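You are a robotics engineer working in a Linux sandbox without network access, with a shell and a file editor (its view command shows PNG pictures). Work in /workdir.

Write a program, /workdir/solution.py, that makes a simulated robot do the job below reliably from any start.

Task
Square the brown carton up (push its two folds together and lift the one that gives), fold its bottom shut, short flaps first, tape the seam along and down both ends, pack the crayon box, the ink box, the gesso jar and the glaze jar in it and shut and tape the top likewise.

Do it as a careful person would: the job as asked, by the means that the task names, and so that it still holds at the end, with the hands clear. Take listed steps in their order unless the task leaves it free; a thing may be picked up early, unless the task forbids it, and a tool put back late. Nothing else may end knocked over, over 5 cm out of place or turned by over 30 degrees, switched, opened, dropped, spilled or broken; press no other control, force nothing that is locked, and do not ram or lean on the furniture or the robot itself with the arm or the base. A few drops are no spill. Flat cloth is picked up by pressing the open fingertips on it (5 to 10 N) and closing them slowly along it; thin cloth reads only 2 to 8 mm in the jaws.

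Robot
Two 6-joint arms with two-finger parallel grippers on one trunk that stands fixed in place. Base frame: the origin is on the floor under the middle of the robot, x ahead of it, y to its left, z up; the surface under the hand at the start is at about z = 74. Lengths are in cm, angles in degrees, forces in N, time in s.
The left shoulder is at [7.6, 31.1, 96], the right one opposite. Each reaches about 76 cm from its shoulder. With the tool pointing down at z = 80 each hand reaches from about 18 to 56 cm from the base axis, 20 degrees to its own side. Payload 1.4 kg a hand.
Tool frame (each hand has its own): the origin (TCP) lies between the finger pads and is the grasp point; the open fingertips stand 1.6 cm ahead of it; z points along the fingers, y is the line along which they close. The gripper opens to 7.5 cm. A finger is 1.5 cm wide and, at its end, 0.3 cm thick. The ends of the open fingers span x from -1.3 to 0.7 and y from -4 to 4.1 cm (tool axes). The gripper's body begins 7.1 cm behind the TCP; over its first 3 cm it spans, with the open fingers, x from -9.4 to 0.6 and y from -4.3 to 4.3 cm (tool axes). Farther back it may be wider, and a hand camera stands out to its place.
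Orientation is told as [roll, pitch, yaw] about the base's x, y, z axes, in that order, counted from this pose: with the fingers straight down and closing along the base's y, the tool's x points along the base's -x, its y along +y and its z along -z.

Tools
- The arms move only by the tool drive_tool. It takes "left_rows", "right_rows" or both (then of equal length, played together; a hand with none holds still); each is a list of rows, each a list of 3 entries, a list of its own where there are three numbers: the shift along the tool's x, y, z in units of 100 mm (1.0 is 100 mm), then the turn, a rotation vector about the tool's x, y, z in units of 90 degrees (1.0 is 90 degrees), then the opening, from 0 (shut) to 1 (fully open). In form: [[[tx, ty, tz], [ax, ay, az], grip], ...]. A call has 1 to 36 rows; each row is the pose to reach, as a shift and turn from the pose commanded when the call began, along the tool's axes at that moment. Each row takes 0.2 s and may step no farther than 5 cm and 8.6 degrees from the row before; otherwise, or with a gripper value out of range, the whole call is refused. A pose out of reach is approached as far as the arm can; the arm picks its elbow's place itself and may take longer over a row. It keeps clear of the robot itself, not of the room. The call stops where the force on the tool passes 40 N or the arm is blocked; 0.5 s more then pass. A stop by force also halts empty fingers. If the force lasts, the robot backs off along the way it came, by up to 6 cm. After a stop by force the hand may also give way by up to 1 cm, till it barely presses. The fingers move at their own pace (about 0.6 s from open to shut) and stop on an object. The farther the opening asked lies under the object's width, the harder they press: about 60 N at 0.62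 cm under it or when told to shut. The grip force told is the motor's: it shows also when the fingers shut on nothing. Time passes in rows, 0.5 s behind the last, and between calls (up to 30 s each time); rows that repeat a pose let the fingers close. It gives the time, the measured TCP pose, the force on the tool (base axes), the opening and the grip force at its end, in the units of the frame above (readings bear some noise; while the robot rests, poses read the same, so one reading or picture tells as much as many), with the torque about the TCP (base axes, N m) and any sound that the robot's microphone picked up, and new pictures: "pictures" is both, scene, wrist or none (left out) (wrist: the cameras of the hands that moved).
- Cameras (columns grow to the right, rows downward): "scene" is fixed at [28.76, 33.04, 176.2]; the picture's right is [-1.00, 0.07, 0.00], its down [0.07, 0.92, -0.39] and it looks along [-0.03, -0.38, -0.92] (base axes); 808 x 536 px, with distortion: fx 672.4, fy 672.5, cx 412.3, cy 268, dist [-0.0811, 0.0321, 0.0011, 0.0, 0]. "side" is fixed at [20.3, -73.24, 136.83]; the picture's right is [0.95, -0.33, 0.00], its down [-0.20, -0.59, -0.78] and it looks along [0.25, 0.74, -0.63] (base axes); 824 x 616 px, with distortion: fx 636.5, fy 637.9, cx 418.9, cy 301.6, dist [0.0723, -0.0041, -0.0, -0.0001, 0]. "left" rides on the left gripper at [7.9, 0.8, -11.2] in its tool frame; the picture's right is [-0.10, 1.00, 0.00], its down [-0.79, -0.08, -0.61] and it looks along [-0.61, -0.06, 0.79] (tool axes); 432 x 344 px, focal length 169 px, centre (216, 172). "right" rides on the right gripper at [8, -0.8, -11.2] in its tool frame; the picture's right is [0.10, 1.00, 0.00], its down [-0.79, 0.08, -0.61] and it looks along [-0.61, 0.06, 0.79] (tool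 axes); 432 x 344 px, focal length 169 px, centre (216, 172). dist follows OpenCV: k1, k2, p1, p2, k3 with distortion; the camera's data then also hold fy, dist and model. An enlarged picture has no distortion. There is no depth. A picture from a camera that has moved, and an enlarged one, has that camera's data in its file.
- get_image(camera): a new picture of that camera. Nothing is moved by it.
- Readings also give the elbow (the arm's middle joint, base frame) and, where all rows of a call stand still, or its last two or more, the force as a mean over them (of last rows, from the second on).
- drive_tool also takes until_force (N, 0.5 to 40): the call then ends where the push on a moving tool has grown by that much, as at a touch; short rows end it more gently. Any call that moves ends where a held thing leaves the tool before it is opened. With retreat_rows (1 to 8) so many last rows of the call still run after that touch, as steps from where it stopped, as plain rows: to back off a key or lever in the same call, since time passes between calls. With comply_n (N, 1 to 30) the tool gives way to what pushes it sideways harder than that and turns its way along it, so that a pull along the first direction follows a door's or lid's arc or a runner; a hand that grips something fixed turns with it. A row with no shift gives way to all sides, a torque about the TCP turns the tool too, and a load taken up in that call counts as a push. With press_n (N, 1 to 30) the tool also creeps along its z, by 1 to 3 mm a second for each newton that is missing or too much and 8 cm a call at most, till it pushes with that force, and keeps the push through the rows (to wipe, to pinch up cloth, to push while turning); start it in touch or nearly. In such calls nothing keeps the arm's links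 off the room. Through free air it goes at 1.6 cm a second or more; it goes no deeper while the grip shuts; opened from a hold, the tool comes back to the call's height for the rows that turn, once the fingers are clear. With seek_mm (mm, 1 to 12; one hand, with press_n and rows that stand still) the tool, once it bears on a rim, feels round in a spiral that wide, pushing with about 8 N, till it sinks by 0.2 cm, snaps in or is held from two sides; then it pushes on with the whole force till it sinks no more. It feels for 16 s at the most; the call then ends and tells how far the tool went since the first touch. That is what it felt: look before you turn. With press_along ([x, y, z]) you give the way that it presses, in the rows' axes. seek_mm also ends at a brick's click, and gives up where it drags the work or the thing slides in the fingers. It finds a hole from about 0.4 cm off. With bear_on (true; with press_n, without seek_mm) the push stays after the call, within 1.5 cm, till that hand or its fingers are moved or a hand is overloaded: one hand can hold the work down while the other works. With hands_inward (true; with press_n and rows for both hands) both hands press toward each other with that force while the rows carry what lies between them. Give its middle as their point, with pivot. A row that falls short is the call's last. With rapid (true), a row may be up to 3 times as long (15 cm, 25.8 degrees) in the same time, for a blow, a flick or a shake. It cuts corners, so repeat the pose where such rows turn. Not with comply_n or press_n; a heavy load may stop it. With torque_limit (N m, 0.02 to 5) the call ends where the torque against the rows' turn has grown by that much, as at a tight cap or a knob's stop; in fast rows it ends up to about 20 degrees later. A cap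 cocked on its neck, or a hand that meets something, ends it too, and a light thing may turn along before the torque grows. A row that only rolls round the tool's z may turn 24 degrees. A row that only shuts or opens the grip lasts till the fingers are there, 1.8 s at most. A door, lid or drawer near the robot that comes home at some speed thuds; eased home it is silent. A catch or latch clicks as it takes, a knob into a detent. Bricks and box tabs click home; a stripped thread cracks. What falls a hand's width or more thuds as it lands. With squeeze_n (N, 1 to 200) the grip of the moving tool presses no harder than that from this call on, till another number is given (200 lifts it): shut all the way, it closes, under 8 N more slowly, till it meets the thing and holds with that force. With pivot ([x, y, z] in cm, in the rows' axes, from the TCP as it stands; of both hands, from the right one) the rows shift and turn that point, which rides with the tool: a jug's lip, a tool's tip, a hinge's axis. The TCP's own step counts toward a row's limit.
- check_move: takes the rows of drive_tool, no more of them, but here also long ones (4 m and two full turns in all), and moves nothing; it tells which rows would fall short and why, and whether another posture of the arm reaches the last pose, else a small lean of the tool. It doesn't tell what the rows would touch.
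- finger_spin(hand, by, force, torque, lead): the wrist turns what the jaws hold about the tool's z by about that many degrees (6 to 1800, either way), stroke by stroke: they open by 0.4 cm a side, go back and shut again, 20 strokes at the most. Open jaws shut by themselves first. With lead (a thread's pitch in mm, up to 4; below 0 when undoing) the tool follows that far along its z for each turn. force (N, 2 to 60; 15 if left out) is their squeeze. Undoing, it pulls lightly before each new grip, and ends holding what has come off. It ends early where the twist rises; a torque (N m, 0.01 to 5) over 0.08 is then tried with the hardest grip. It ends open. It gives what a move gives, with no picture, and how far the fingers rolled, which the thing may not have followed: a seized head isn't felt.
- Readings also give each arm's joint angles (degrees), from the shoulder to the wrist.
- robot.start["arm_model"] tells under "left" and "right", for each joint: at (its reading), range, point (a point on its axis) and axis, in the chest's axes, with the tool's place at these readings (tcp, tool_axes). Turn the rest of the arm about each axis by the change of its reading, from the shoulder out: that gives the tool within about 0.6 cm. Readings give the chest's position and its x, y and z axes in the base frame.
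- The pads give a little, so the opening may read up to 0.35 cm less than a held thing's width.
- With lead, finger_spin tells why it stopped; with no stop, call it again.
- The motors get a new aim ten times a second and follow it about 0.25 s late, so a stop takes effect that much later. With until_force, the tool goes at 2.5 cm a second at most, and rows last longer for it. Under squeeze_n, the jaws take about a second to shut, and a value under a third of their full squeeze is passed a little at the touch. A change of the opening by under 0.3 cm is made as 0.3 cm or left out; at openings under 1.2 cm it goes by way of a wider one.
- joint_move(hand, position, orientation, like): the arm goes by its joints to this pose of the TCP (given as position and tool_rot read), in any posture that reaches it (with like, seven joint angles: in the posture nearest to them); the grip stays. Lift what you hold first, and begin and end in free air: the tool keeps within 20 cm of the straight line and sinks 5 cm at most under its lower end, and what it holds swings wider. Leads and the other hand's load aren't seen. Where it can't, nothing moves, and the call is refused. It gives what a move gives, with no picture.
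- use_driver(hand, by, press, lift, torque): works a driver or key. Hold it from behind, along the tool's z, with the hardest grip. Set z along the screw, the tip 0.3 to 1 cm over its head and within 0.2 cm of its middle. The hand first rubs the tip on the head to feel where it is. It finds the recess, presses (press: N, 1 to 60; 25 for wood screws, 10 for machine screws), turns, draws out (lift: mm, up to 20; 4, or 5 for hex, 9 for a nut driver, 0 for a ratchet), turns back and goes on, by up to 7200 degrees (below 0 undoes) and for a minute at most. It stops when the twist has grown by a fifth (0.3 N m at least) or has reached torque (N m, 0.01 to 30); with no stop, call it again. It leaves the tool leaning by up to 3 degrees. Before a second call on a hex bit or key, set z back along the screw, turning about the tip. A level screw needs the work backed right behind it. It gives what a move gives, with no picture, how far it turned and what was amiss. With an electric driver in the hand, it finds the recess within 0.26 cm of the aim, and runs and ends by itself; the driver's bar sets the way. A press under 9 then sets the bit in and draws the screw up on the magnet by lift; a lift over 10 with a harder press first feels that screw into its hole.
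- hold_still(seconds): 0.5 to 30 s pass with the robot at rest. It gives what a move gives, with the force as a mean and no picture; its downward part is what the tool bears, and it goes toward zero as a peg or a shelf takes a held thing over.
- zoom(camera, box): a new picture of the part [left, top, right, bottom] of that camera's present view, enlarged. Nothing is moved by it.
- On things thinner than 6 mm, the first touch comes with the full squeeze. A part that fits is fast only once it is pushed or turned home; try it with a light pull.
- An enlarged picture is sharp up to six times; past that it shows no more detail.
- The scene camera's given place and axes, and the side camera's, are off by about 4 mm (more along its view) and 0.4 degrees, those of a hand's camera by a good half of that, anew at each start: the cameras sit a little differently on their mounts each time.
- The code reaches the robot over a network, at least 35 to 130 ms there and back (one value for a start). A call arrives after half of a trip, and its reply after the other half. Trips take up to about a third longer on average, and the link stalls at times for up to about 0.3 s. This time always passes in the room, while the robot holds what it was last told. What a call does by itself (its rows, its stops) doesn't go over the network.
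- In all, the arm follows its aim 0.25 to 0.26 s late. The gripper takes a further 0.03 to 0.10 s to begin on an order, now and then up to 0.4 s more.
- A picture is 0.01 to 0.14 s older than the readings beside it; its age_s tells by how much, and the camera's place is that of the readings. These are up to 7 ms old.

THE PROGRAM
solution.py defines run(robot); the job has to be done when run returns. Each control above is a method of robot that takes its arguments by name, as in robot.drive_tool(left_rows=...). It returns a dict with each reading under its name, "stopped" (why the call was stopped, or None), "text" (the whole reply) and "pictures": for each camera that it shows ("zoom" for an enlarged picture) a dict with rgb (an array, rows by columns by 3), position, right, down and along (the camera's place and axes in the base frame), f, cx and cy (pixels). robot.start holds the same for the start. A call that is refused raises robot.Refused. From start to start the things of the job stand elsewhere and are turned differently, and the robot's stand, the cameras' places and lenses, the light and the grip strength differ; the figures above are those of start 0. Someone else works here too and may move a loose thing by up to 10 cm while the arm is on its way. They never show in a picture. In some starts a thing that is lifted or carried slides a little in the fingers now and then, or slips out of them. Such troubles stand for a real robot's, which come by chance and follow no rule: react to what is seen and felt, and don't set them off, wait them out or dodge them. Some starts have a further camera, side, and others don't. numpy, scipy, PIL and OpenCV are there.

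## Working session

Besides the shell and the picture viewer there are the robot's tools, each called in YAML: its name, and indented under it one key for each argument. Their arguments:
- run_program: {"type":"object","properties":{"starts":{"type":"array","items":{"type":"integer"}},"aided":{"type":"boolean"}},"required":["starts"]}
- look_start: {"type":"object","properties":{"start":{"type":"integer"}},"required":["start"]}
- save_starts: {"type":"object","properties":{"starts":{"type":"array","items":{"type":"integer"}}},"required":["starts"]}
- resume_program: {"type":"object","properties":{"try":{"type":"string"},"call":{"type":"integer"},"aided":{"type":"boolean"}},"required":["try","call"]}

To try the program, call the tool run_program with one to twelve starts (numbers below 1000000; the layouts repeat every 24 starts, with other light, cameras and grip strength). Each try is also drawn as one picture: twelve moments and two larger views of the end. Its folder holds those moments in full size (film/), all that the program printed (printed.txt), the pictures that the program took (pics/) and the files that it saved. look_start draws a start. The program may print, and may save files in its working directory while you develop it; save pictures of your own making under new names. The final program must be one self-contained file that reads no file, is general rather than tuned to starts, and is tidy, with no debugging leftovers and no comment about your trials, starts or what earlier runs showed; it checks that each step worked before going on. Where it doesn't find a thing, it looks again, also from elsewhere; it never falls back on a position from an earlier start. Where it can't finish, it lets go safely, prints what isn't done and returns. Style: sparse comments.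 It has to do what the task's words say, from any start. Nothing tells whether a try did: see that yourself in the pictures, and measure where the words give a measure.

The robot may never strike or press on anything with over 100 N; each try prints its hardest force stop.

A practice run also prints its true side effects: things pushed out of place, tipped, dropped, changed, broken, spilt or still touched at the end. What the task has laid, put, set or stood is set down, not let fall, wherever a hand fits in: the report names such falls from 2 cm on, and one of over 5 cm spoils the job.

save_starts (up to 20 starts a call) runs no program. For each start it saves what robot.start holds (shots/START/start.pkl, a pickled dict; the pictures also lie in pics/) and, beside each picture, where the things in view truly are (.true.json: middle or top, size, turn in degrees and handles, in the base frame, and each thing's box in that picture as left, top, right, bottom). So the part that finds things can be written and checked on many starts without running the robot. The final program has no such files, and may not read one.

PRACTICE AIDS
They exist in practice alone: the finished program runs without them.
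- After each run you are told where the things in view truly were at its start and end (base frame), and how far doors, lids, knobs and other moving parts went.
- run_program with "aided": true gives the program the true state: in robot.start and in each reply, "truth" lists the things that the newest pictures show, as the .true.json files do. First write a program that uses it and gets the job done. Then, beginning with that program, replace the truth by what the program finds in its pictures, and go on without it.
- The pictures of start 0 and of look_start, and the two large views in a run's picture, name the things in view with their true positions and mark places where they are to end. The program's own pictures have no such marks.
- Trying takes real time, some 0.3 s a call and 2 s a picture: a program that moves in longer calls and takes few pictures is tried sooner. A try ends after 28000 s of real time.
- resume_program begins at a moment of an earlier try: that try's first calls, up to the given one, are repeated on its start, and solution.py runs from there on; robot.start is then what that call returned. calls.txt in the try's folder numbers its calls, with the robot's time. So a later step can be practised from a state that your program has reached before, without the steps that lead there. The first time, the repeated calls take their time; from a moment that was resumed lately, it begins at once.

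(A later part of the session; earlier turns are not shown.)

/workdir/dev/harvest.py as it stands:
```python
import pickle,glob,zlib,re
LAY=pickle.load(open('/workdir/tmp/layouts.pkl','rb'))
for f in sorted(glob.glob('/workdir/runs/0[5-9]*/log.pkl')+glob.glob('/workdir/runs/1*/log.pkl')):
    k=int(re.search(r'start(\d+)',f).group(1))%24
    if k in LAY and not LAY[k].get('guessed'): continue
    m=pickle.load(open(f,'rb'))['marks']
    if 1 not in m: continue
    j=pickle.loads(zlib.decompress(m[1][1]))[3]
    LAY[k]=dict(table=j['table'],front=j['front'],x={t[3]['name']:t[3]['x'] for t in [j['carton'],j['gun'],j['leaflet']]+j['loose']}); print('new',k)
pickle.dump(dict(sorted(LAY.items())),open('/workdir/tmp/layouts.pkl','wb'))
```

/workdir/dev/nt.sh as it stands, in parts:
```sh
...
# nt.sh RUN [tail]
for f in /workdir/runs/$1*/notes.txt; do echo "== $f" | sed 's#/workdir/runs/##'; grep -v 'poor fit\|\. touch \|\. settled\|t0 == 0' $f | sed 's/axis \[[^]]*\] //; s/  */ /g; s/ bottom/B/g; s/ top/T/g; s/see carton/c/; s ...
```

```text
truly, at the start (base frame, cm): brown carton middle [44.0, -3.5, 74.2], turned -90.0 degrees; crayon box middle [43.5, 17.5, 75.2], turned -87.0 degrees; brown carton inside top [39.5, -3.5, 82.3], turned -90.0 degrees; ink box middle [55.8, 24.6, 75.8], turned -10.0 degrees; gesso jar middle [31.4, 11.0, 76.0], turned -83.0 degrees; glaze jar middle [34.5, 22.0, 76.0], turned -90.0 degrees; brown carton front bottom flap middle [34.9, -3.5, 74.2], turned to 0.0 degrees (shut 90.0, open 0.0); brown carton left bottom flap middle [35.3, -0.5, 74.8], turned to 0.0 degrees (shut 90.0, open 0.0); brown carton back bottom flap middle [34.9, -19.5, 75.1], turned to 0.0 degrees (shut 90.0, open 0.0); brown carton left wall middle [44.0,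 -0.5, 74.8], turned to 2.0 degrees (shut 90.0, open 0.0); brown carton right bottom flap middle [35.2, -22.5, 74.5], turned to -0.0 degrees (shut 90.0, open 0.0); brown carton back wall middle [44.0, -19.5, 75.1], turned to 178.0 degrees (shut 90.0, open 0.0); brown carton right wall middle [44.0, -22.5, 74.5], turned to 2.0 degrees (shut 90.0, open 0.0); brown carton left top flap middle [52.7, -0.5, 74.8], turned to 0.0 degrees (shut 90.0, open 0.0); brown carton front top flap middle [53.1, -3.5, 74.2], turned to 0.0 degrees (shut 90.0, open 0.0); brown carton back top flap middle [53.1, -19.5, 75.1], turned to 0.0 degrees (shut 90.0, open 0.0)
truly, at the end (base frame, cm): brown carton middle [48.4, -10.9, 79.3], turned -49.0 degrees; crayon box middle [37.7, -12.5, 75.9], turned -49.0 degrees; brown carton inside top [42.3, -16.2, 74.8], turned -49.0 degrees; ink box middle [33.8, -15.3, 76.5], turned 131.0 degrees; gesso jar middle [38.8, -20.7, 76.5], turned -130.0 degrees; brown carton back top flap middle [38.1, -19.9, 87.4], turned to 41.8 degrees (shut 90.0, open 0.0); brown carton left top flap middle [37.6, -10.9, 84.2], turned to 86.4 degrees (shut 90.0, open 0.0); brown carton front top flap middle [46.9, -12.2, 88.0], turned to 28.6 degrees (shut 90.0, open 0.0); brown carton left wall middle [34.9, -7.8, 79.3], turned to 90.0 degrees (shut 90.0, open 0.0); brown carton back wall middle [36.0, -21.6, 79.2], turned to 90.0 degrees (shut 90.0, open 0.0); brown carton right top flap middle [46.9, -21.7, 84.2], turned to 86.3 degrees (shut 90.0, open 0.0); brown carton left bottom flap middle [37.6, -10.9, 74.6], turned to 89.7 degrees (shut 90.0, open 0.0); brown carton back bottom flap middle [39.1, -18.9, 74.2], turned to 89.7 degrees (shut 90.0, open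 0.0); brown carton right wall middle [49.5, -24.7, 79.3], turned to 90.0 degrees (shut 90.0, open 0.0); brown carton front bottom flap middle [45.4, -13.6, 74.2], turned to 89.8 degrees (shut 90.0, open 0.0); red tape gun middle [44.0, -40.9, 76.9], turned 43.0 degrees
truly, parts that move: brown carton front bottom flap turns from 90 (shut) to 0 (open) degrees: 0 at the start, -1.8 to 90.3 on the way, 89.8 at the end; brown carton left bottom flap turns from 90 (shut) to 0 (open) degrees: 0 at the start, 0 to 123.6 on the way, 89.7 at the end; brown carton back bottom flap turns from 90 (shut) to 0 (open) degrees: 0 at the start, -1.4 to 90.3 on the way, 89.7 at the end; brown carton left wall turns from 90 (shut) to 0 (open) degrees: 2 at the start, 2 to 135 on the way, 90 at the end; brown carton right bottom flap turns from 90 (shut) to 0 (open) degrees: -0 at the start, -0 to 117.2 on the way, 89.7 at the end; brown carton back wall turns from 90 (shut) to 0 (open) degrees: 178 at the start, 45 to 178 on the way, 90 at the end; brown carton right wall turns from 90 (shut) to 0 (open) degrees: 2 at the start, 2 to 135 on the way, 90 at the end; brown carton left top flap turns from 90 (shut) to 0 (open) degrees: 0 at the start, -1.5 to 117 on the way, 86.4 at the end
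FAILED 16 Trouble('it did not work in several tries')

start 40: the program ran to its end; ended at 1147 s after 497 calls; force stops 0; side effects: none; picture: runs/056_start40/film.png
truly, at the start (base frame, cm): brown carton middle [47.9, -2.8, 74.2], turned -106.0 degrees; crayon box middle [56.0, 18.1, 75.2], turned -96.0 degrees; brown carton inside top [43.6, -1.5, 82.3], turned -106.0 degrees; ink box middle [64.8, 20.7, 75.8], turned -77.0 degrees; gesso jar middle [46.6, 19.8, 76.0], turned -73.0 degrees; glaze jar middle [37.3, 21.4, 76.0], turned -5.0 degrees; brown carton back bottom flap middle [34.6, -15.6, 75.1], turned to 0.0 degrees (shut 90.0, open 0.0); brown carton right bottom flap middle [34.1, -18.6, 74.5], turned to -0.0 degrees (shut 90.0, open 0.0); brown carton front bottom flap middle [39.1, -0.2, 74.2], turned to 0.0 degrees (shut 90.0, open 0.0); brown carton left bottom flap middle [40.4, 2.6, 74.8], turned to 0.0 degrees (shut 90.0, open 0.0); brown carton back wall middle [43.4, -18.1, 75.1], turned to 178.0 degrees (shut 90.0, open 0.0); brown carton right wall middle [42.5, -21.1, 74.5], turned to 2.0 degrees (shut 90.0, open 0.0); brown carton left wall middle [48.7, 0.1, 74.8], turned to 2.0 degrees (shut 90.0, open 0.0); brown carton back top flap middle [52.1, -20.7, 75.1], turned to 0.0 degrees (shut 90.0, open 0.0); brown carton right top flap middle [50.9, -23.5, 74.5], turned to -0.0 degrees (shut 90.0, open 0.0); brown carton front top flap middle [56.6, -5.4, 74.2], turned to 0.0 degrees (shut 90.0, open 0.0)
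truly, at the end (base frame, cm): brown carton middle [48.0, -9.4, 79.3], turned -39.0 degrees; crayon box middle [37.8, -13.0, 75.9], turned -39.0 degrees; brown carton inside top [42.9, -15.7, 74.8], turned -39.0 degrees; ink box middle [34.5, -16.4, 76.5], turned 141.0 degrees; gesso jar middle [43.4, -18.4, 76.6], turned 150.0 degrees; glaze jar middle [43.4, -23.2, 76.7], turned -65.0 degrees; brown carton back top flap middle [39.5, -20.1, 87.4], turned to 41.8 degrees (shut 90.0, open 0.0); brown carton front top flap middle [46.8, -11.0, 87.9], turned to 29.4 degrees (shut 90.0, open 0.0); brown carton left top flap middle [37.4, -11.3, 84.2], turned to 86.2 degrees (shut 90.0, open 0.0); brown carton back wall middle [37.8, -22.2, 79.2], turned to 90.2 degrees (shut 90.0, open 0.0); brown carton left wall middle [34.2, -8.8, 79.3], turned to 89.8 degrees (shut 90.0, open 0.0); brown carton right top flap middle [48.5, -20.2, 84.2], turned to 86.5 degrees (shut 90.0, open 0.0); brown carton left bottom flap middle [37.4, -11.3, 74.6], turned to 89.7 degrees (shut 90.0, open 0.0); brown carton back bottom flap middle [40.4, -19.0, 74.2], turned to 89.7 degrees (shut 90.0, open 0.0); brown carton right wall middle [51.7, -22.8, 79.3], turned to 89.8 degrees (shut 90.0, open 0.0); brown carton front bottom flap middle [45.5, -12.5, 74.2], turned to 89.8 degrees (shut 90.0, open 0.0)
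truly, parts that move: brown carton back bottom flap turns from 90 (shut) to 0 (open) degrees: 0 at the start, -1.5 to 90.3 on the way, 89.7 at the end; brown carton right bottom flap turns from 90 (shut) to 0 (open) degrees: -0 at the start, -0 to 117.7 on the way, 89.7 at the end; brown carton front bottom flap turns from 90 (shut) to 0 (open) degrees: 0 at the start, -2.3 to 90.3 on the way, 89.8 at the end; brown carton left bottom flap turns from 90 (shut) to 0 (open) degrees: 0 at the start, 0 to 123.9 on the way, 89.7 at the end; brown carton back wall turns from 90 (shut) to 0 (open) degrees: 178 at the start, 45 to 178 on the way, 90.2 at the end; brown carton right wall turns from 90 (shut) to 0 (open) degrees: 2 at the start, 2 to 135 on the way, 89.8 at the end; brown carton left wall turns from 90 (shut) to 0 (open) degrees: 2 at the start, 2 to 135 on the way, 89.8 at the end; brown carton back top flap turns from 90 (shut) to 0 (open) degrees: 0 at the start, -1.3 to 75 on the way, 41.8 at the end
FAILED 16 Trouble('it did not work in several tries')

start 41: the program ran to its end; ended at 1112 s after 497 calls; force stops 0; side effects: none; picture: runs/056_start41/film.png
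truly, at the start (base frame, cm): brown carton middle [49.0, -8.5, 74.2], turned -90.0 degrees; crayon box middle [48.5, 12.5, 75.2], turned -87.0 degrees; brown carton inside top [44.5, -8.5, 82.3], turned -90.0 degrees; ink box middle [38.7, 6.6, 75.8], turned -11.0 degrees; gesso jar middle [34.8, 17.6, 76.0], turned 172.0 degrees; glaze jar middle [64.7, 15.0, 76.0], turned -20.0 degrees; brown carton front bottom flap middle [39.9, -8.5, 74.2], turned to 0.0 degrees (shut 90.0, open 0.0); brown carton left bottom flap middle [40.3, -5.5, 74.8], turned to 0.0 degrees (shut 90.0, open 0.0); brown carton back bottom flap middle [39.9, -24.5, 75.1], turned to 0.0 degrees (shut 90.0, open 0.0); brown carton left wall middle [49.0, -5.5, 74.8], turned to 2.0 degrees (shut 90.0, open 0.0); brown carton right bottom flap middle [40.2, -27.5, 74.5], turned to -0.0 degrees (shut 90.0, open 0.0); brown carton back wall middle [49.0, -24.5, 75.1], turned to 178.0 degrees (shut 90.0, open 0.0); brown carton right wall middle [49.0, -27.5, 74.5], turned to 2.0 degrees (shut 90.0, open 0.0); brown carton left top flap middle [57.7, -5.5, 74.8], turned to 0.0 degrees (shut 90.0, open 0.0); brown carton front top flap middle [58.1, -8.5, 74.2], turned to 0.0 degrees (shut 90.0, open 0.0); brown carton back top flap middle [58.1, -24.5, 75.1], turned to 0.0 degrees (shut 90.0, open 0.0)
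truly, at the end (base frame, cm): brown carton middle [48.0, -9.6, 79.3], turned -39.0 degrees; crayon box middle [37.8, -13.3, 75.9], turned 141.0 degrees; brown carton inside top [43.0, -16.0, 74.8], turned -39.0 degrees; ink box middle [34.5, -16.7, 76.5], turned 141.0 degrees; gesso jar middle [40.5, -21.1, 76.5], turned 166.0 degrees; glaze jar middle [44.6, -24.4, 76.7], turned -17.0 degrees; brown carton back top flap middle [39.5, -20.4, 87.4], turned to 41.7 degrees (shut 90.0, open 0.0); brown carton front top flap middle [46.8, -11.2, 88.0], turned to 27.8 degrees (shut 90.0, open 0.0); brown carton left top flap middle [37.3, -11.6, 84.2], turned to 86.4 degrees (shut 90.0, open 0.0); brown carton left wall middle [34.2, -9.1, 79.3], turned to 90.0 degrees (shut 90.0, open 0.0); brown carton back wall middle [37.8, -22.4, 79.2], turned to 90.0 degrees (shut 90.0, open 0.0); brown carton right top flap middle [48.5, -20.5, 84.2], turned to 86.3 degrees (shut 90.0, open 0.0); brown carton left bottom flap middle [37.4, -11.6, 74.6], turned to 89.7 degrees (shut 90.0, open 0.0); brown carton back bottom flap middle [40.4, -19.2, 74.2], turned to 89.7 degrees (shut 90.0, open 0.0); brown carton front bottom flap middle [45.5, -12.8, 74.2], turned to 89.7 degrees (shut 90.0, open 0.0); brown carton right wall middle [51.7, -23.0, 79.3], turned to 90.0 degrees (shut 90.0, open 0.0)
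truly, parts that move: brown carton front bottom flap turns from 90 (shut) to 0 (open) degrees: 0 at the start, -2.5 to 90.3 on the way, 89.7 at the end; brown carton left bottom flap turns from 90 (shut) to 0 (open) degrees: 0 at the start, 0 to 122 on the way, 89.7 at the end; brown carton back bottom flap turns from 90 (shut) to 0 (open) degrees: 0 at the start, -1.5 to 90.3 on the way, 89.7 at the end; brown carton left wall turns from 90 (shut) to 0 (open) degrees: 2 at the start, 2 to 135 on the way, 90 at the end; brown carton right bottom flap turns from 90 (shut) to 0 (open) degrees: -0 at the start, -0 to 117.2 on the way, 89.7 at the end; brown carton back wall turns from 90 (shut) to 0 (open) degrees: 178 at the start, 45 to 178 on the way, 90 at the end; brown carton right wall turns from 90 (shut) to 0 (open) degrees: 2 at the start, 2 to 135 on the way, 90 at the end; brown carton left top flap turns from 90 (shut) to 0 (open) degrees: 0 at the start, -2.4 to 115.6 on the way, 86.4 at the end
FAILED 16 Trouble('it did not work in several tries')

start 43: the program ran to its end; ended at 1036 s after 445 calls; force stops 0; side effects: none; picture: runs/056_start43/film.png
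truly, at the start (base frame, cm): brown carton middle [42.1, -18.9, 74.2], turned -69.0 degrees; crayon box middle [40.7, 8.4, 75.2], turned -151.0 degrees; brown carton inside top [37.9, -20.5, 82.3], turned -69.0 degrees; ink box middle [60.3, -0.8, 75.8], turned -171.0 degrees; gesso jar middle [41.1, -0.5, 76.0], turned -92.0 degrees; glaze jar middle [54.1, 6.4, 76.0], turned -4.0 degrees; brown carton left bottom flap middle [32.8, -19.3, 74.8], turned to 0.0 degrees (shut 90.0, open 0.0); brown carton front bottom flap middle [33.6, -22.2, 74.2], turned to 0.0 degrees (shut 90.0, open 0.0); brown carton left wall middle [41.0, -16.1, 74.8], turned to 2.0 degrees (shut 90.0, open 0.0); brown carton back bottom flap middle [39.4, -37.1, 75.1], turned to 0.0 degrees (shut 90.0, open 0.0); brown carton back wall middle [47.9, -33.8, 75.1], turned to 178.0 degrees (shut 90.0, open 0.0); brown carton left top flap middle [49.1, -13.0, 74.8], turned to 0.0 degrees (shut 90.0, open 0.0); brown carton front top flap middle [50.6, -15.6, 74.2], turned to 0.0 degrees (shut 90.0, open 0.0); brown carton back top flap middle [56.4, -30.5, 75.1], turned to 0.0 degrees (shut 90.0, open 0.0); leaflet middle [74.1, -26.5, 87.3], turned -90.0 degrees; red tape gun middle [54.1, -55.8, 76.9], turned -1.0 degrees
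truly, at the end (base frame, cm): brown carton middle [47.0, -11.3, 79.3], turned -44.0 degrees; crayon box middle [38.0, -12.7, 76.0], turned -52.0 degrees; brown carton inside top [41.3, -17.1, 74.8], turned -44.0 degrees; ink box middle [34.6, -15.4, 77.0], turned -52.0 degrees; gesso jar middle [38.2, -21.8, 76.5], turned -151.0 degrees; glaze jar middle [41.8, -25.3, 76.7], turned -46.0 degrees; brown carton back top flap middle [37.4, -21.1, 87.4], turned to 41.6 degrees (shut 90.0, open 0.0); brown carton front top flap middle [45.6, -12.7, 88.0], turned to 28.5 degrees (shut 90.0, open 0.0); brown carton left top flap middle [36.1, -12.2, 84.2], turned to 86.4 degrees (shut 90.0, open 0.0); brown carton back wall middle [35.6, -23.0, 79.2], turned to 90.0 degrees (shut 90.0, open 0.0); brown carton left wall middle [33.2, -9.4, 79.3], turned to 90.0 degrees (shut 90.0, open 0.0); brown carton right top flap middle [46.4, -22.1, 84.2], turned to 86.3 degrees (shut 90.0, open 0.0); brown carton left bottom flap middle [36.2, -12.2, 74.6], turned to 89.7 degrees (shut 90.0, open 0.0); brown carton back bottom flap middle [38.5, -20.1, 74.2], turned to 89.7 degrees (shut 90.0, open 0.0); brown carton front bottom flap middle [44.2, -14.2, 74.2], turned to 89.7 degrees (shut 90.0, open 0.0); brown carton right bottom flap middle [46.4, -22.1, 74.6], turned to 89.7 degrees (shut 90.0, open 0.0)
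truly, parts that move: brown carton left bottom flap turns from 90 (shut) to 0 (open) degrees: 0 at the start, 0 to 121.1 on the way, 89.7 at the end; brown carton front bottom flap turns from 90 (shut) to 0 (open) degrees: 0 at the start, -0.7 to 90.3 on the way, 89.7 at the end; brown carton left wall turns from 90 (shut) to 0 (open) degrees: 2 at the start, 2 to 135 on the way, 90 at the end; brown carton back bottom flap turns from 90 (shut) to 0 (open) degrees: 0 at the start, -1.5 to 90.3 on the way, 89.7 at the end; brown carton back wall turns from 90 (shut) to 0 (open) degrees: 178 at the start, 45 to 178 on the way, 90 at the end; brown carton left top flap turns from 90 (shut) to 0 (open) degrees: 0 at the start, -1.5 to 113 on the way, 86.4 at the end; brown carton front top flap turns from 90 (shut) to 0 (open) degrees: 0 at the start, -7.4 to 50.4 on the way, 28.5 at the end; brown carton back top flap turns from 90 (shut) to 0 (open) degrees: 0 at the start, -2.9 to 75 on the way, 41.6 at the end
FAILED 16 Trouble('it did not work in several tries')

start 44: the program ran to its end; ended at 776 s after 331 calls; force stops 0; side effects: none; picture: runs/056_start44/film.png
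truly, at the start (base frame, cm): brown carton middle [38.6, -2.8, 74.2], turned -87.0 degrees; crayon box middle [45.1, 20.2, 75.2], turned -86.0 degrees; brown carton inside top [34.1, -3.1, 82.3], turned -87.0 degrees; ink box middle [61.9, 15.7, 75.8], turned -19.0 degrees; gesso jar middle [35.9, 14.1, 76.0], turned -26.0 degrees; glaze jar middle [37.3, 21.9, 76.0], turned 95.0 degrees; brown carton front bottom flap middle [29.4, -3.3, 74.2], turned to 0.0 degrees (shut 90.0, open 0.0); brown carton left bottom flap middle [29.7, -0.3, 74.8], turned to 0.0 degrees (shut 90.0, open 0.0); brown carton back bottom flap middle [30.2, -19.3, 75.1], turned to 0.0 degrees (shut 90.0, open 0.0); brown carton left wall middle [38.4, 0.2, 74.8], turned to 2.0 degrees (shut 90.0, open 0.0); brown carton back wall middle [39.3, -18.8, 75.1], turned to 178.0 degrees (shut 90.0, open 0.0); brown carton right bottom flap middle [30.7, -22.2, 74.5], turned to -0.0 degrees (shut 90.0, open 0.0); brown carton right wall middle [39.5, -21.8, 74.5], turned to 2.0 degrees (shut 90.0, open 0.0); brown carton front top flap middle [47.7, -2.4, 74.2], turned to 0.0 degrees (shut 90.0, open 0.0); brown carton left top flap middle [47.1, 0.6, 74.8], turned to 0.0 degrees (shut 90.0, open 0.0); brown carton back top flap middle [48.5, -18.4, 75.1], turned to 0.0 degrees (shut 90.0, open 0.0)
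truly, at the end (base frame, cm): brown carton middle [34.7, -20.9, 87.1], turned -51.0 degrees; crayon box middle [45.1, 20.2, 75.2], turned -86.0 degrees; brown carton inside top [41.1, -15.7, 91.6], turned -51.0 degrees; ink box middle [61.9, 15.7, 75.8], turned -19.0 degrees; gesso jar middle [35.9, 14.1, 76.0], turned -26.0 degrees; glaze jar middle [37.3, 21.9, 76.0], turned 95.0 degrees; brown carton left bottom flap middle [36.6, -10.2, 91.8], turned to 90.0 degrees (shut 90.0, open 0.0); brown carton left wall middle [34.0, -7.1, 87.1], turned to 89.8 degrees (shut 90.0, open 0.0); brown carton front bottom flap middle [37.9, -18.3, 92.2], turned to 90.3 degrees (shut 90.0, open 0.0); brown carton right bottom flap middle [45.6, -21.3, 91.8], turned to 90.0 degrees (shut 90.0, open 0.0); brown carton right wall middle [48.2, -24.4, 87.1], turned to 89.8 degrees (shut 90.0, open 0.0); brown carton back bottom flap middle [44.3, -13.2, 92.2], turned to 90.2 degrees (shut 90.0, open 0.0); red tape gun middle [43.5, -41.1, 76.9], turned 48.0 degrees; brown carton left top flap middle [34.0, -7.1, 78.4], turned to -0.0 degrees (shut 90.0, open 0.0); easel top rail middle [45.8, -55.0, 74.7], turned 5.0 degrees; brown carton back wall middle [47.4, -10.6, 87.1], turned to 90.2 degrees (shut 90.0, open 0.0)
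truly, parts that move: brown carton front bottom flap turns from 90 (shut) to 0 (open) degrees: 0 at the start, -1.3 to 90.3 on the way, 90.3 at the end; brown carton left bottom flap turns from 90 (shut) to 0 (open) degrees: 0 at the start, 0 to 123.1 on the way, 90 at the end; brown carton back bottom flap turns from 90 (shut) to 0 (open) degrees: 0 at the start, -0.8 to 90.3 on the way, 90.2 at the end; brown carton left wall turns from 90 (shut) to 0 (open) degrees: 2 at the start, 2 to 135 on the way, 89.8 at the end; brown carton back wall turns from 90 (shut) to 0 (open) degrees: 178 at the start, 45 to 178 on the way, 90.2 at the end; brown carton right bottom flap turns from 90 (shut) to 0 (open) degrees: -0 at the start, -0 to 117.9 on the way, 90 at the end; brown carton right wall turns from 90 (shut) to 0 (open) degrees: 2 at the start, 2 to 135 on the way, 89.8 at the end; brown carton front top flap turns from 90 (shut) to 0 (open) degrees: 0 at the start, 0 to 2.1 on the way, 2.1 at the end
FAILED 6 Trouble('it did not work in several tries')

start 45: the program ran to its end; ended at 426 s after 157 calls; force stops 0; side effects: none; picture: runs/056_start45/film.png
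truly, at the start (base frame, cm): brown carton middle [49.9, -16.7, 74.2], turned -81.0 degrees; crayon box middle [56.3, 9.9, 75.2], turned -92.0 degrees; brown carton inside top [45.5, -17.4, 82.3], turned -81.0 degrees; ink box middle [66.6, 10.0, 75.8], turned 35.0 degrees; gesso jar middle [46.0, 0.6, 76.0], turned 60.0 degrees; glaze jar middle [43.8, 10.7, 76.0], turned -28.0 degrees; brown carton left bottom flap middle [40.8, -15.1, 74.8], turned to 0.0 degrees (shut 90.0, open 0.0); brown carton front bottom flap middle [40.9, -18.2, 74.2], turned to 0.0 degrees (shut 90.0, open 0.0); brown carton back bottom flap middle [43.4, -34.0, 75.1], turned to 0.0 degrees (shut 90.0, open 0.0); brown carton left wall middle [49.4, -13.8, 74.8], turned to 2.0 degrees (shut 90.0, open 0.0); brown carton back wall middle [52.4, -32.5, 75.1], turned to 178.0 degrees (shut 90.0, open 0.0); brown carton left top flap middle [58.1, -12.4, 74.8], turned to 0.0 degrees (shut 90.0, open 0.0); brown carton front top flap middle [58.9, -15.3, 74.2], turned to 0.0 degrees (shut 90.0, open 0.0); brown carton back top flap middle [61.4, -31.1, 75.1], turned to 0.0 degrees (shut 90.0, open 0.0)
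truly, at the end (base frame, cm): brown carton middle [40.4, -26.4, 87.1], turned -46.0 degrees; crayon box middle [56.3, 9.9, 75.2], turned -92.0 degrees; brown carton inside top [46.2, -20.6, 91.6], turned -46.0 degrees; ink box middle [66.6, 10.0, 75.8], turned 35.0 degrees; gesso jar middle [46.0, 0.6, 76.0], turned 60.0 degrees; glaze jar middle [43.8, 10.7, 76.0], turned -28.0 degrees; brown carton front bottom flap middle [42.2, -24.5, 95.4], turned to 39.5 degrees (shut 90.0, open 0.0); brown carton left bottom flap middle [41.3, -15.5, 92.1], turned to 86.5 degrees (shut 90.0, open 0.0); brown carton back bottom flap middle [50.1, -16.8, 95.2], turned to 42.4 degrees (shut 90.0, open 0.0); brown carton left wall middle [38.4, -12.6, 87.1], turned to 90.0 degrees (shut 90.0, open 0.0); brown carton right bottom flap middle [51.2, -25.7, 92.1], turned to 86.4 degrees (shut 90.0, open 0.0); brown carton back wall middle [52.1, -14.9, 87.1], turned to 90.0 degrees (shut 90.0, open 0.0); brown carton left top flap middle [38.4, -12.6, 78.4], turned to -0.0 degrees (shut 90.0, open 0.0); brown carton front top flap middle [40.5, -26.3, 78.0], turned to 1.2 degrees (shut 90.0, open 0.0); brown carton back top flap middle [52.1, -14.9, 78.0], turned to 0.6 degrees (shut 90.0, open 0.0); brown carton right top flap middle [54.1, -28.6, 78.4], turned to -0.0 degrees (shut 90.0, open 0.0)
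truly, parts that move: brown carton left bottom flap turns from 90 (shut) to 0 (open) degrees: 0 at the start, 0 to 119.8 on the way, 86.5 at the end; brown carton front bottom flap turns from 90 (shut) to 0 (open) degrees: 0 at the start, -0.5 to 74 on the way, 39.5 at the end; brown carton back bottom flap turns from 90 (shut) to 0 (open) degrees: 0 at the start, -1.3 to 75.2 on the way, 42.4 at the end; brown carton left wall turns from 90 (shut) to 0 (open) degrees: 2 at the start, 2 to 135 on the way, 90 at the end; brown carton back wall turns from 90 (shut) to 0 (open) degrees: 178 at the start, 45 to 178 on the way, 90 at the end; brown carton left top flap turns from 90 (shut) to 0 (open) degrees: 0 at the start, 0 to 0 on the way, -0 at the end; brown carton front top flap turns from 90 (shut) to 0 (open) degrees: 0 at the start, 0 to 2.6 on the way, 1.2 at the end; brown carton back top flap turns from 90 (shut) to 0 (open) degrees: 0 at the start, 0 to 2.6 on the way, 0.6 at the end
FAILED 6 Trouble('it did not work in several tries')

start 46: the program ran to its end; ended at 1267 s after 560 calls; force stops 0; side effects: none; picture: runs/056_start46/film.png
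truly, at the start (base frame, cm): brown carton middle [48.2, -4.5, 74.2], turned -84.0 degrees; crayon box middle [64.6, 18.9, 75.2], turned 84.0 degrees; brown carton inside top [43.8, -5.0, 82.3], turned -84.0 degrees; ink box middle [55.4, 15.9, 75.8], turned 59.0 degrees; gesso jar middle [42.6, 13.0, 76.0], turned -93.0 degrees; glaze jar middle [44.7, 24.5, 76.0], turned 176.0 degrees; brown carton front bottom flap middle [39.2, -5.4, 74.2], turned to 0.0 degrees (shut 90.0, open 0.0); brown carton left bottom flap middle [39.2, -2.4, 74.8], turned to 0.0 degrees (shut 90.0, open 0.0); brown carton back bottom flap middle [40.8, -21.3, 75.1], turned to 0.0 degrees (shut 90.0, open 0.0); brown carton right bottom flap middle [41.5, -24.3, 74.5], turned to -0.0 degrees (shut 90.0, open 0.0); brown carton left wall middle [47.9, -1.5, 74.8], turned to 2.0 degrees (shut 90.0, open 0.0); brown carton back wall middle [49.9, -20.4, 75.1], turned to 178.0 degrees (shut 90.0, open 0.0); brown carton right wall middle [50.2, -23.4, 74.5], turned to 2.0 degrees (shut 90.0, open 0.0); brown carton left top flap middle [56.6, -0.6, 74.8], turned to 0.0 degrees (shut 90.0, open 0.0); brown carton front top flap middle [57.3, -3.5, 74.2], turned to 0.0 degrees (shut 90.0, open 0.0); brown carton back top flap middle [59.0, -19.4, 75.1], turned to 0.0 degrees (shut 90.0, open 0.0)
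truly, at the end (base frame, cm): brown carton middle [48.3, -10.5, 79.2], turned -50.0 degrees; crayon box middle [42.5, -8.8, 75.9], turned -48.0 degrees; brown carton inside top [42.1, -15.8, 74.8], turned -50.0 degrees; ink box middle [36.6, -13.1, 76.5], turned 130.0 degrees; gesso jar middle [48.1, -17.1, 76.7], turned -160.0 degrees; glaze jar middle [43.9, -22.8, 76.7], turned 121.0 degrees; ledge peg middle [37.5, -74.0, 75.8], turned -90.0 degrees; ledge peg middle [37.5, -78.5, 75.8], turned -90.0 degrees; easel top rail middle [50.0, -54.5, 74.7], turned 0.0 degrees; easel mast middle [50.4, -60.0, 74.6], turned -90.0 degrees; easel upright middle [50.5, -65.0, 74.7], turned -90.0 degrees; easel upright middle [50.5, -70.0, 74.7], turned -90.0 degrees; brass rail nut middle [37.5, -84.0, 74.7], turned 180.0 degrees; brown carton back wall middle [35.8, -21.2, 79.2], turned to 90.2 degrees (shut 90.0, open 0.0); red tape gun middle [53.2, -43.7, 76.9], turned 1.0 degrees; brown carton back top flap middle [38.9, -18.5, 84.3], turned to 90.1 degrees (shut 90.0, open 0.0)
truly, parts that move: brown carton front bottom flap turns from 90 (shut) to 0 (open) degrees: 0 at the start, -1.4 to 90.3 on the way, 90 at the end; brown carton left bottom flap turns from 90 (shut) to 0 (open) degrees: 0 at the start, 0 to 115.7 on the way, 89.7 at the end; brown carton back bottom flap turns from 90 (shut) to 0 (open) degrees: 0 at the start, -1.6 to 90.3 on the way, 90 at the end; brown carton right bottom flap turns from 90 (shut) to 0 (open) degrees: -0 at the start, -0 to 118.1 on the way, 89.7 at the end; brown carton left wall turns from 90 (shut) to 0 (open) degrees: 2 at the start, 2 to 135 on the way, 89.8 at the end; brown carton back wall turns from 90 (shut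) to 0 (open) degrees: 178 at the start, 45 to 178 on the way, 90.2 at the end; brown carton right wall turns from 90 (shut) to 0 (open) degrees: 2 at the start, 2 to 135 on the way, 89.8 at the end; brown carton left top flap turns from 90 (shut) to 0 (open) degrees: 0 at the start, -1.7 to 115.5 on the way, 89.9 at the end
ok 560 1267 1771

start 47: the program ran to its end; ended at 1263 s after 548 calls; force stops 0; side effects: none; picture: runs/056_start47/film.png
truly, at the start (base frame, cm): brown carton middle [50.1, -13.7, 74.2], turned -92.0 degrees; crayon box middle [50.9, 8.1, 75.2], turned 63.0 degrees; brown carton inside top [45.7, -13.5, 82.3], turned -92.0 degrees; ink box middle [65.8, 7.0, 75.8], turned 16.0 degrees; gesso jar middle [36.9, 5.5, 76.0], turned -102.0 degrees; glaze jar middle [38.1, 13.3, 76.0], turned -73.0 degrees; brown carton back bottom flap middle [40.4, -29.3, 75.1], turned to 0.0 degrees (shut 90.0, open 0.0); brown carton front bottom flap middle [41.0, -13.3, 74.2], turned to 0.0 degrees (shut 90.0, open 0.0); brown carton left bottom flap middle [41.5, -10.3, 74.8], turned to 0.0 degrees (shut 90.0, open 0.0); brown carton back wall middle [49.5, -29.7, 75.1], turned to 178.0 degrees (shut 90.0, open 0.0); brown carton left wall middle [50.2, -10.7, 74.8], turned to 2.0 degrees (shut 90.0, open 0.0); brown carton back top flap middle [58.6, -30.0, 75.1], turned to 0.0 degrees (shut 90.0, open 0.0); brown carton front top flap middle [59.2, -14.1, 74.2], turned to 0.0 degrees (shut 90.0, open 0.0); brown carton left top flap middle [59.0, -11.0, 74.8], turned to 0.0 degrees (shut 90.0, open 0.0); leaflet middle [74.1, -21.5, 87.3], turned -90.0 degrees; red tape gun middle [53.6, -50.6, 76.9], turned -1.0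 degrees
truly, at the end (base frame, cm): brown carton middle [47.8, -10.7, 79.2], turned -45.0 degrees; crayon box middle [41.1, -10.3, 75.9], turned -47.0 degrees; brown carton inside top [42.0, -16.5, 74.8], turned -45.0 degrees; ink box middle [36.2, -14.4, 76.5], turned 136.0 degrees; gesso jar middle [47.2, -16.9, 76.7], turned 175.0 degrees; glaze jar middle [44.4, -23.4, 76.7], turned -124.0 degrees; easel top rail middle [50.0, -64.5, 74.7], turned 0.0 degrees; easel mast middle [50.4, -70.0, 74.6], turned -90.0 degrees; ledge peg middle [37.5, -84.0, 75.8], turned -90.0 degrees; brown carton back wall middle [36.2, -22.3, 79.2], turned to 90.1 degrees (shut 90.0, open 0.0); red tape gun middle [53.8, -50.8, 76.9], turned -1.0 degrees; easel upright middle [50.5, -75.0, 74.7], turned -90.0 degrees; brown carton back top flap middle [39.1, -19.4, 84.3], turned to 90.1 degrees (shut 90.0, open 0.0); ledge peg middle [37.5, -88.5, 75.8], turned -90.0 degrees
truly, parts that move: brown carton back bottom flap turns from 90 (shut) to 0 (open) degrees: 0 at the start, -1.2 to 90.3 on the way, 90 at the end; brown carton front bottom flap turns from 90 (shut) to 0 (open) degrees: 0 at the start, -0.5 to 90.3 on the way, 90 at the end; brown carton left bottom flap turns from 90 (shut) to 0 (open) degrees: 0 at the start, 0 to 122.3 on the way, 89.7 at the end; brown carton back wall turns from 90 (shut) to 0 (open) degrees: 178 at the start, 45 to 178 on the way, 90.1 at the end; brown carton left wall turns from 90 (shut) to 0 (open) degrees: 2 at the start, 2 to 135 on the way, 89.9 at the end; brown carton back top flap turns from 90 (shut) to 0 (open) degrees: 0 at the start, -1.9 to 90.3 on the way, 90.1 at the end; brown carton front top flap turns from 90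 (shut) to 0 (open) degrees: 0 at the start, -3.7 to 90.3 on the way, 90.2 at the end; brown carton left top flap turns from 90 (shut) to 0 (open) degrees: 0 at the start, -2.9 to 115 on the way, 89.9 at the end
ok 548 1263 1752

start 66: the program ran to its end; ended at 1268 s after 566 calls; force stops 0; side effects: none; picture: runs/056_start66/film.png
truly, at the start (base frame, cm): brown carton middle [47.2, -5.2, 74.2], turned -73.0 degrees; crayon box middle [53.0, 20.5, 75.2], turned -89.0 degrees; brown carton inside top [43.0, -6.5, 82.3], turned -73.0 degrees; ink box middle [63.2, 20.0, 75.8], turned 157.0 degrees; gesso jar middle [42.5, 12.3, 76.0], turned 138.0 degrees; glaze jar middle [43.8, 21.7, 76.0], turned 167.0 degrees; brown carton left bottom flap middle [38.0, -4.9, 74.8], turned to 0.0 degrees (shut 90.0, open 0.0); brown carton front bottom flap middle [38.5, -7.9, 74.2], turned to 0.0 degrees (shut 90.0, open 0.0); brown carton left wall middle [46.4, -2.3, 74.8], turned to 2.0 degrees (shut 90.0, open 0.0); brown carton back bottom flap middle [43.1, -23.2, 75.1], turned to 0.0 degrees (shut 90.0, open 0.0); brown carton back wall middle [51.8, -20.5, 75.1], turned to 178.0 degrees (shut 90.0, open 0.0); brown carton left top flap middle [54.7, 0.2, 74.8], turned to 0.0 degrees (shut 90.0, open 0.0); brown carton front top flap middle [56.0, -2.6, 74.2], turned to 0.0 degrees (shut 90.0, open 0.0); brown carton back top flap middle [60.6, -17.9, 75.1], turned to 0.0 degrees (shut 90.0, open 0.0)
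truly, at the end (base frame, cm): brown carton middle [52.5, -10.9, 79.2], turned -46.0 degrees; crayon box middle [46.1, -10.0, 75.9], turned 136.0 degrees; brown carton inside top [46.6, -16.5, 74.8], turned -46.0 degrees; ink box middle [41.1, -14.0, 76.5], turned -50.0 degrees; gesso jar middle [53.1, -16.9, 76.7], turned 87.0 degrees; glaze jar middle [50.4, -23.3, 76.7], turned 72.0 degrees; ledge peg middle [42.5, -74.0, 75.8], turned -90.0 degrees; ledge peg middle [42.5, -78.5, 75.8], turned -90.0 degrees; easel top rail middle [55.0, -54.5, 74.7], turned 0.0 degrees; easel mast middle [55.4, -60.0, 74.6], turned -90.0 degrees; easel upright middle [55.5, -65.0, 74.7], turned -90.0 degrees; brown carton back wall middle [40.7, -22.2, 79.2], turned to 90.2 degrees (shut 90.0, open 0.0); brass rail nut middle [42.5, -84.0, 74.7], turned 180.0 degrees; easel upright middle [55.5, -70.0, 74.7], turned -90.0 degrees; brown carton back top flap middle [43.6, -19.4, 84.3], turned to 90.1 degrees (shut 90.0, open 0.0); red tape gun middle [55.2, -42.5, 76.9], turned -2.0 degrees
truly, parts that move: brown carton left bottom flap turns from 90 (shut) to 0 (open) degrees: 0 at the start, 0 to 121.1 on the way, 89.7 at the end; brown carton front bottom flap turns from 90 (shut) to 0 (open) degrees: 0 at the start, -0.8 to 90.3 on the way, 90 at the end; brown carton left wall turns from 90 (shut) to 0 (open) degrees: 2 at the start, 2 to 135 on the way, 89.8 at the end; brown carton back bottom flap turns from 90 (shut) to 0 (open) degrees: 0 at the start, -0.8 to 90.3 on the way, 90 at the end; brown carton back wall turns from 90 (shut) to 0 (open) degrees: 178 at the start, 45 to 178 on the way, 90.2 at the end; brown carton left top flap turns from 90 (shut) to 0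 (open) degrees: 0 at the start, -1.4 to 116.4 on the way, 89.9 at the end; brown carton front top flap turns from 90 (shut) to 0 (open) degrees: 0 at the start, -8.1 to 90.3 on the way, 90.2 at the end; brown carton back top flap turns from 90 (shut) to 0 (open) degrees: 0 at the start, -0.9 to 90.3 on the way, 90.1 at the end
ok 566 1268 1798
```

```bash
cd /workdir; python3 dev/harvest.py | tr '\n' ' '; cat > dev/key.sh <<'EOF'
#!/bin/bash
# key.sh RUN pattern
for f in /workdir/runs/$1*/notes.txt; do echo "== $(echo $f | sed 's#.*_start##; s#/.*##')"; grep -E "${2:-PRINT|STOP|THUD}" $f | sed 's/axis \[[^]]*\] //; s/  */ /g; s/ t[0-9]* / /; s/ bottom/B/g; s/ top/T/g; s/'"'"'//g; s/PRINT Trying again: /!/; s/; the commanded.*//' | cut -c1-${W:-150}; done
EOF
chmod +x dev/key.sh; dev/key.sh 056 'PRINT|STOP|THUD|probe|fallen'
```

```text
new 12 new 13 new 14 new 15 new 16 new 17 new 19 new 20 new 21 new 22 new 23 new 18 == 36
#468 probe -4.7 -4.3r -3.8 -3.3 -2.7
== 37
#64 !the carton did not give.
#460 STOP stopped in row 5 (right hand): the held thing left the tool
#460 !a move was cut short: stopped in row 5 (right hand): the held thing left the tool
#498 probe -5.4 -5.0 -4.5r -3.8 -3.4 -2.8
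#549 !the tape gun is not seen in the hand.
== 38
#487 probe -2.8 -3.7 -4.8r -5.5Sr -5.3Sr -4.6 -3.8r -3.3 -2.7
== 39
== 40
== 41
#364 !the fingers missed the glaze jar.
== 43
== 44
#189 !a move was cut short: out of reach.
#251 !a move was cut short: out of reach.
#303 !a move was cut short: out of reach.
== 45
#140 !a pose is out of reach of the right arm.
#146 !a pose is out of reach of the right arm.
#152 !a pose is out of reach of the right arm.
== 46
#273 !the crayon box is out of reach.
#510 probe -2.9 -3.8 -4.9r -5.5 -5.1 -4.6 -4.0r -3.3 -2.7
== 47
#160 STOP stopped in row 5 (right hand): the held thing left the tool
#160 !a move was cut short: stopped in row 5 (right hand): the held thing left the tool
#277 !the crayon box is out of reach.
#499 probe -2.9 -3.7 -4.9r -5.6 -5.2 -4.6 -4.0r -3.4 -2.8
== 66
#313 !the fingers missed the ink box.
#328 STOP stopped in row 10 (left hand): the held thing left the tool
#328 !a move was cut short: stopped in row 10 (left hand): the held thing left the tool
#336 . fallen [(array([53.33, -0.19, 4.5 , 73.95]), 0.6331844950970024), (array([53.33, 0.26, 4.5 , 73.95]), 0.3885168352079486)]
#516 probe -5.5 -5.2 -4.7r -4.0 -3.4 -2.7
```

```bash
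cd /workdir && c(){ sed 's/axis \[[^]]*\] //; s/  */ /g; s/ t[0-9]* / /; s/ bottom/B/g; s/ top/T/g; s/'"'"'//g; s/see carton/c/; s/{leftB[^T]*, \([a-z]*T\)/{\1/; s/{[a-zA-Z]*B: [0-9]*, [a-zA-Z]*B: [0-9]*, [a-zA-Z]*B: [0-9]*, [a-zA-Z]*B: [0-9]*,\?/{/; s/\. / /g' | cut -c1-170; }; sed -n '/== 17/,$p' runs/056_start37/notes.txt | grep -v '^ \|^Trace\|^$' | c; echo; sed -n '/== 16/,$p' runs/056_start39/notes.txt | grep '^#' | c | head -12; echo;  sed -n '/== 6 /,$p' runs/056_start44/notes.txt | grep '^#' | c | head -14; for s in 36 38 46 47 66; do grep '\. tape \|\. tip' runs/056_start$s/notes.txt | c | tr '\n' ' '; echo; done
```

```text
#451 == 17 tape theT
#455 see tape gun [ 42.79 -39.85 42 73.9 ] q 0.68 2 handle [ 35.17 -50.21] true [ 34.6 -50.6 76.9] 41.00 0
#460 STOP stopped in row 5 (right hand): the held thing left the tool; the commanded pose is now the measured one
#460 PRINT Trying again: a move was cut short: stopped in row 5 (right hand): the held thing left the tool; the commanded pose is now the measured one.
#463 see tape gun [ 42.69 -40.55 44.8 73.9 ] q 0.69 2 handle [ 35.58 -51.27] true [ 35.1 -51.7 76.9] 44.00 0
#470 c [ 41.55 -17.05 46.5 73.9 89.8 42 70 42 70 ] q 0.40 3 true [ 41.4 -17.3 79.3] age 0 corner 89.80 yaw -44.00 tilt 90 {leftT: 86, frontT: 40, backT: 41, rightT: 86}
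#474 see tape gun [ 42.64 -40.5 45.6 73.9 ] q 0.66 2 handle [ 35.68 -51.32] true [ 35.1 -51.7 76.9] 44.00 0
#483 c [ 41.45 -16.95 46.65 73.9 90.6 42 70 42 70 ] q 0.43 2 true [ 41.4 -17.3 79.3] age 0 corner 89.80 yaw -44.00 tilt 90 {leftT: 86, frontT: 40, backT: 41, rightT: 86}
#486  gauge [ 0.5 -0.3 -0.75 -3.3 1.2 1.35 0 ] [0.56 0.05 1 ] 3
#489  hold [ 0.03 5.64 -0.36]
#492  set [-13.33 -5.4 ] rip
#498 probe -5.4 -5.0 -4.5r -3.8 -3.4 -2.8
#499  rolled [-13.21 -0.71] rip
#501  set [-9.63 0.81] 
#502  rolled [-2.68 0.75] snap, rip
#505  hold [ 6.88 9.23 -0.4 ]
#507  rolled [9.59 1.2 ] rip, rip, rip, riprip, rip, rip
#509  set [12.5 -1.74] rip
#510  rolled [12.42 -4.9 ] rip
#516  cut 10 snap
#531 c [ 41.4 -17.1 46.65 73.9 89.8 90 90 90 90 ] q 0.38 3 true [ 41.4 -17.3 79.2] age 0 corner 89.90 yaw -44.00 tilt 90 {leftT: 89, frontT: 90, backT: 90, rightT: 89}
#533  tape [0.59 0.03 0.75 0.76 0.71 0.71 0.72 0.55 0.54 0.3 0.23]
#537 see tape gun [ 43.04 -40.1 45.6 73.9 ] q 0.63 2 handle [ 36.08 -50.92] true [ 35.4 -51.4 76.9] 45.00 0
#546 c [ 41.4 -17.05 46.65 73.9 91.2 90 90 90 90 ] q 0.45 2 true [ 41.4 -17.3 79.2] age 0 corner 89.90 yaw -44.00 tilt 90 {leftT: 89, frontT: 90, backT: 90, rightT: 89}
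#549  gauge [-0.5 1 0.9 0.9 -1.95 4.35 0.4 ] [0.18 0.14 0.79] 3
#549 PRINT Trying again: the tape gun is not seen in the hand.
#560 c [ 41.5 -17.1 45.9 73.9 89.4 90 90 90 90 ] q 0.38 3 true [ 41.4 -17.3 79.2] age 0 corner 89.90 yaw -44.00 tilt 90 {leftT: 89, frontT: 90, backT: 90, rightT: 89}
#562  tape [0.59 0.02 0.75 0.75 0.7 0.71 0.73 0.57 0.53 0.43 0.25]
#562 Traceback (most recent call last):
<run_path>.Trouble: it did not work in several tries

#418 == 16 fold the farT flap
#422 c [ 44.85 -17.15 11.1 73.7 89.6 -2 70 42 70 ] q 0.38 3 true [ 44.9 -17.15 79.2 ] age 4 corner 89.90 yaw -78.00 tilt 90 { leftT: 86, backT: 41, rightT: 86}
#422  tilt 35 [ 41 -16 35.]
#435 c [ 41.2 -14.95 41.6 73.7 90 30 70 42 70 ] q 0.44 3 true [ 41.45 -14.95 79.3 ] age 0 corner 89.90 yaw -48.00 tilt 90 { leftT: 86, frontT: 28, backT: 41, rightT: 86}
#439 c [ 41.2 -14.95 41.6 73.7 90 30 70 42 70 ] q 0.45 3 true [ 41.45 -14.95 79.3 ] age 4 corner 89.90 yaw -48.00 tilt 90 { leftT: 86, frontT: 28, backT: 41, rightT: 86}
#439  tilt 42 [ 41 -16 35.]
#452 c [ 41.8 -16.05 38.9 73.7 90 30 70 42 70 ] q 0.43 3 true [ 42.05 -16.05 79.3 ] age 0 corner 89.90 yaw -51.00 tilt 90 { leftT: 86, frontT: 28, backT: 41, rightT: 86}
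#456 c [ 41.75 -16.05 39.35 73.7 90.4 30 70 42 70 ] q 0.44 3 true [ 42.05 -16.05 79.3 ] age 4 corner 89.90 yaw -51.00 tilt 90 { leftT: 86, frontT: 28, backT: 41, rightT: 
#456  tilt 42 [ 41 -16 35.]
#469 c [ 42 -16.25 40.55 73.7 90 30 70 42 70 ] q 0.44 3 true [ 42.2 -16.25 79.3 ] age 0 corner 90.00 yaw -49.00 tilt 90 { leftT: 86, frontT: 28, backT: 41, rightT: 86}
#469 Traceback (most recent call last):

#140 == 6 tape theB
#144 see tape gun [ 51.25 -43.7 -4.2 73.55] q 0.58 2 handle [ 38.49 -45.37] true [ 38.2 -45 76.9] -4.00 0
#155 see tape gun [ 44.06 -40.46 41.4 73.55] q 0.66 2 handle [ 36.32 -50.74] true [ 36.2 -50.7 76.9] 41.00 0
#165 poor fit carton [ 41.1 -15.8 37 73.55 89.2 42 70 42 74 ] 0.26
#168 c [ 41 -15.9 36.7 73.55 87 42 70 42 74 ] q 0.31 2 true [ 41.2 -15.65 87.1 ] age 0 corner 89.80 yaw -51.00 tilt 90 {}
#172  gauge [ 0.15 -0.65 0 -8.1 -0.45 0.6 -0.4 ] [0.59 0.09 0.93] 3
#175  hold [-0.26 5.03 0.29]
#177  set [-12.89 -6.85] 
#179  rolled [-12.85 -0.85] rip, rip
#181  set [-9.97 1.52] rip
#182  rolled [-3.16 1.53] rip, rip
#185  hold [6.63 8.37 0.22]
#187  rolled [9.88 1.67] rip, rip, rip, riprip, rip, rip
#189 PRINT Trying again: a move was cut short: out of reach.
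#93  tip 159.77 -135.84 #214  tape [0.73 0.72 0.69 0.66 0.6 0.63 0.64 0.72 0.7 0.29 0.26] #244  tip 185.74 -13.27 #259  tip 167.02 -34.91 #503  tape [0.72 0.73 0.72 0.65 0.58 0.58 0.67 0.58 0.51 0.45 0.47] 
#90  tip 182.41 -93.87 #213  tape [0.68 0.7 0.69 0.71 0.72 0.69 0.7 0.66 0.62 inf inf] #243  tip 162.20 -12.77 #258  tip 189.31 -48.13 #522  tape [0.75 0.71 0.73 0.69 0.66 0.65 0.69 0.69 0.69 0.4 0.35] 
#89  tip 170.16 -127.25 #208  tape [0.72 0.69 0.7 0.7 0.69 0.7 0.7 0.5 0.5 0.53 0.43] #238  tip 172.16 -35.86 #253  tip 137.19 -35.36 #545  tape [0.68 0.74 0.73 0.67 0.63 0.62 0.7 0.68 0.71 0.51 0.46] 
#88  tip 164.35 -122.90 #227  tape [0.74 0.67 0.68 0.65 0.68 0.68 0.69 0.45 0.43 0.49 0.41] #257  tip 167.19 -44.33 #272  tip 110.06 -37.14 #533  tape [0.71 0.74 0.75 0.68 0.67 0.67 0.7 0.59 0.6 0.29 0.29] 
#92  tip 203.58 -92.05 #211  tape [0.65 0.73 0.71 0.71 0.69 0.68 0.68 0.88 0.87 inf inf] #241  tip 212.40 -28.81 #256  tip 184.98 -49.28 #551  tape [0.73 0.7 0.71 0.68 0.61 0.6 0.64 0.71 0.77 0.38 0.36] 
```

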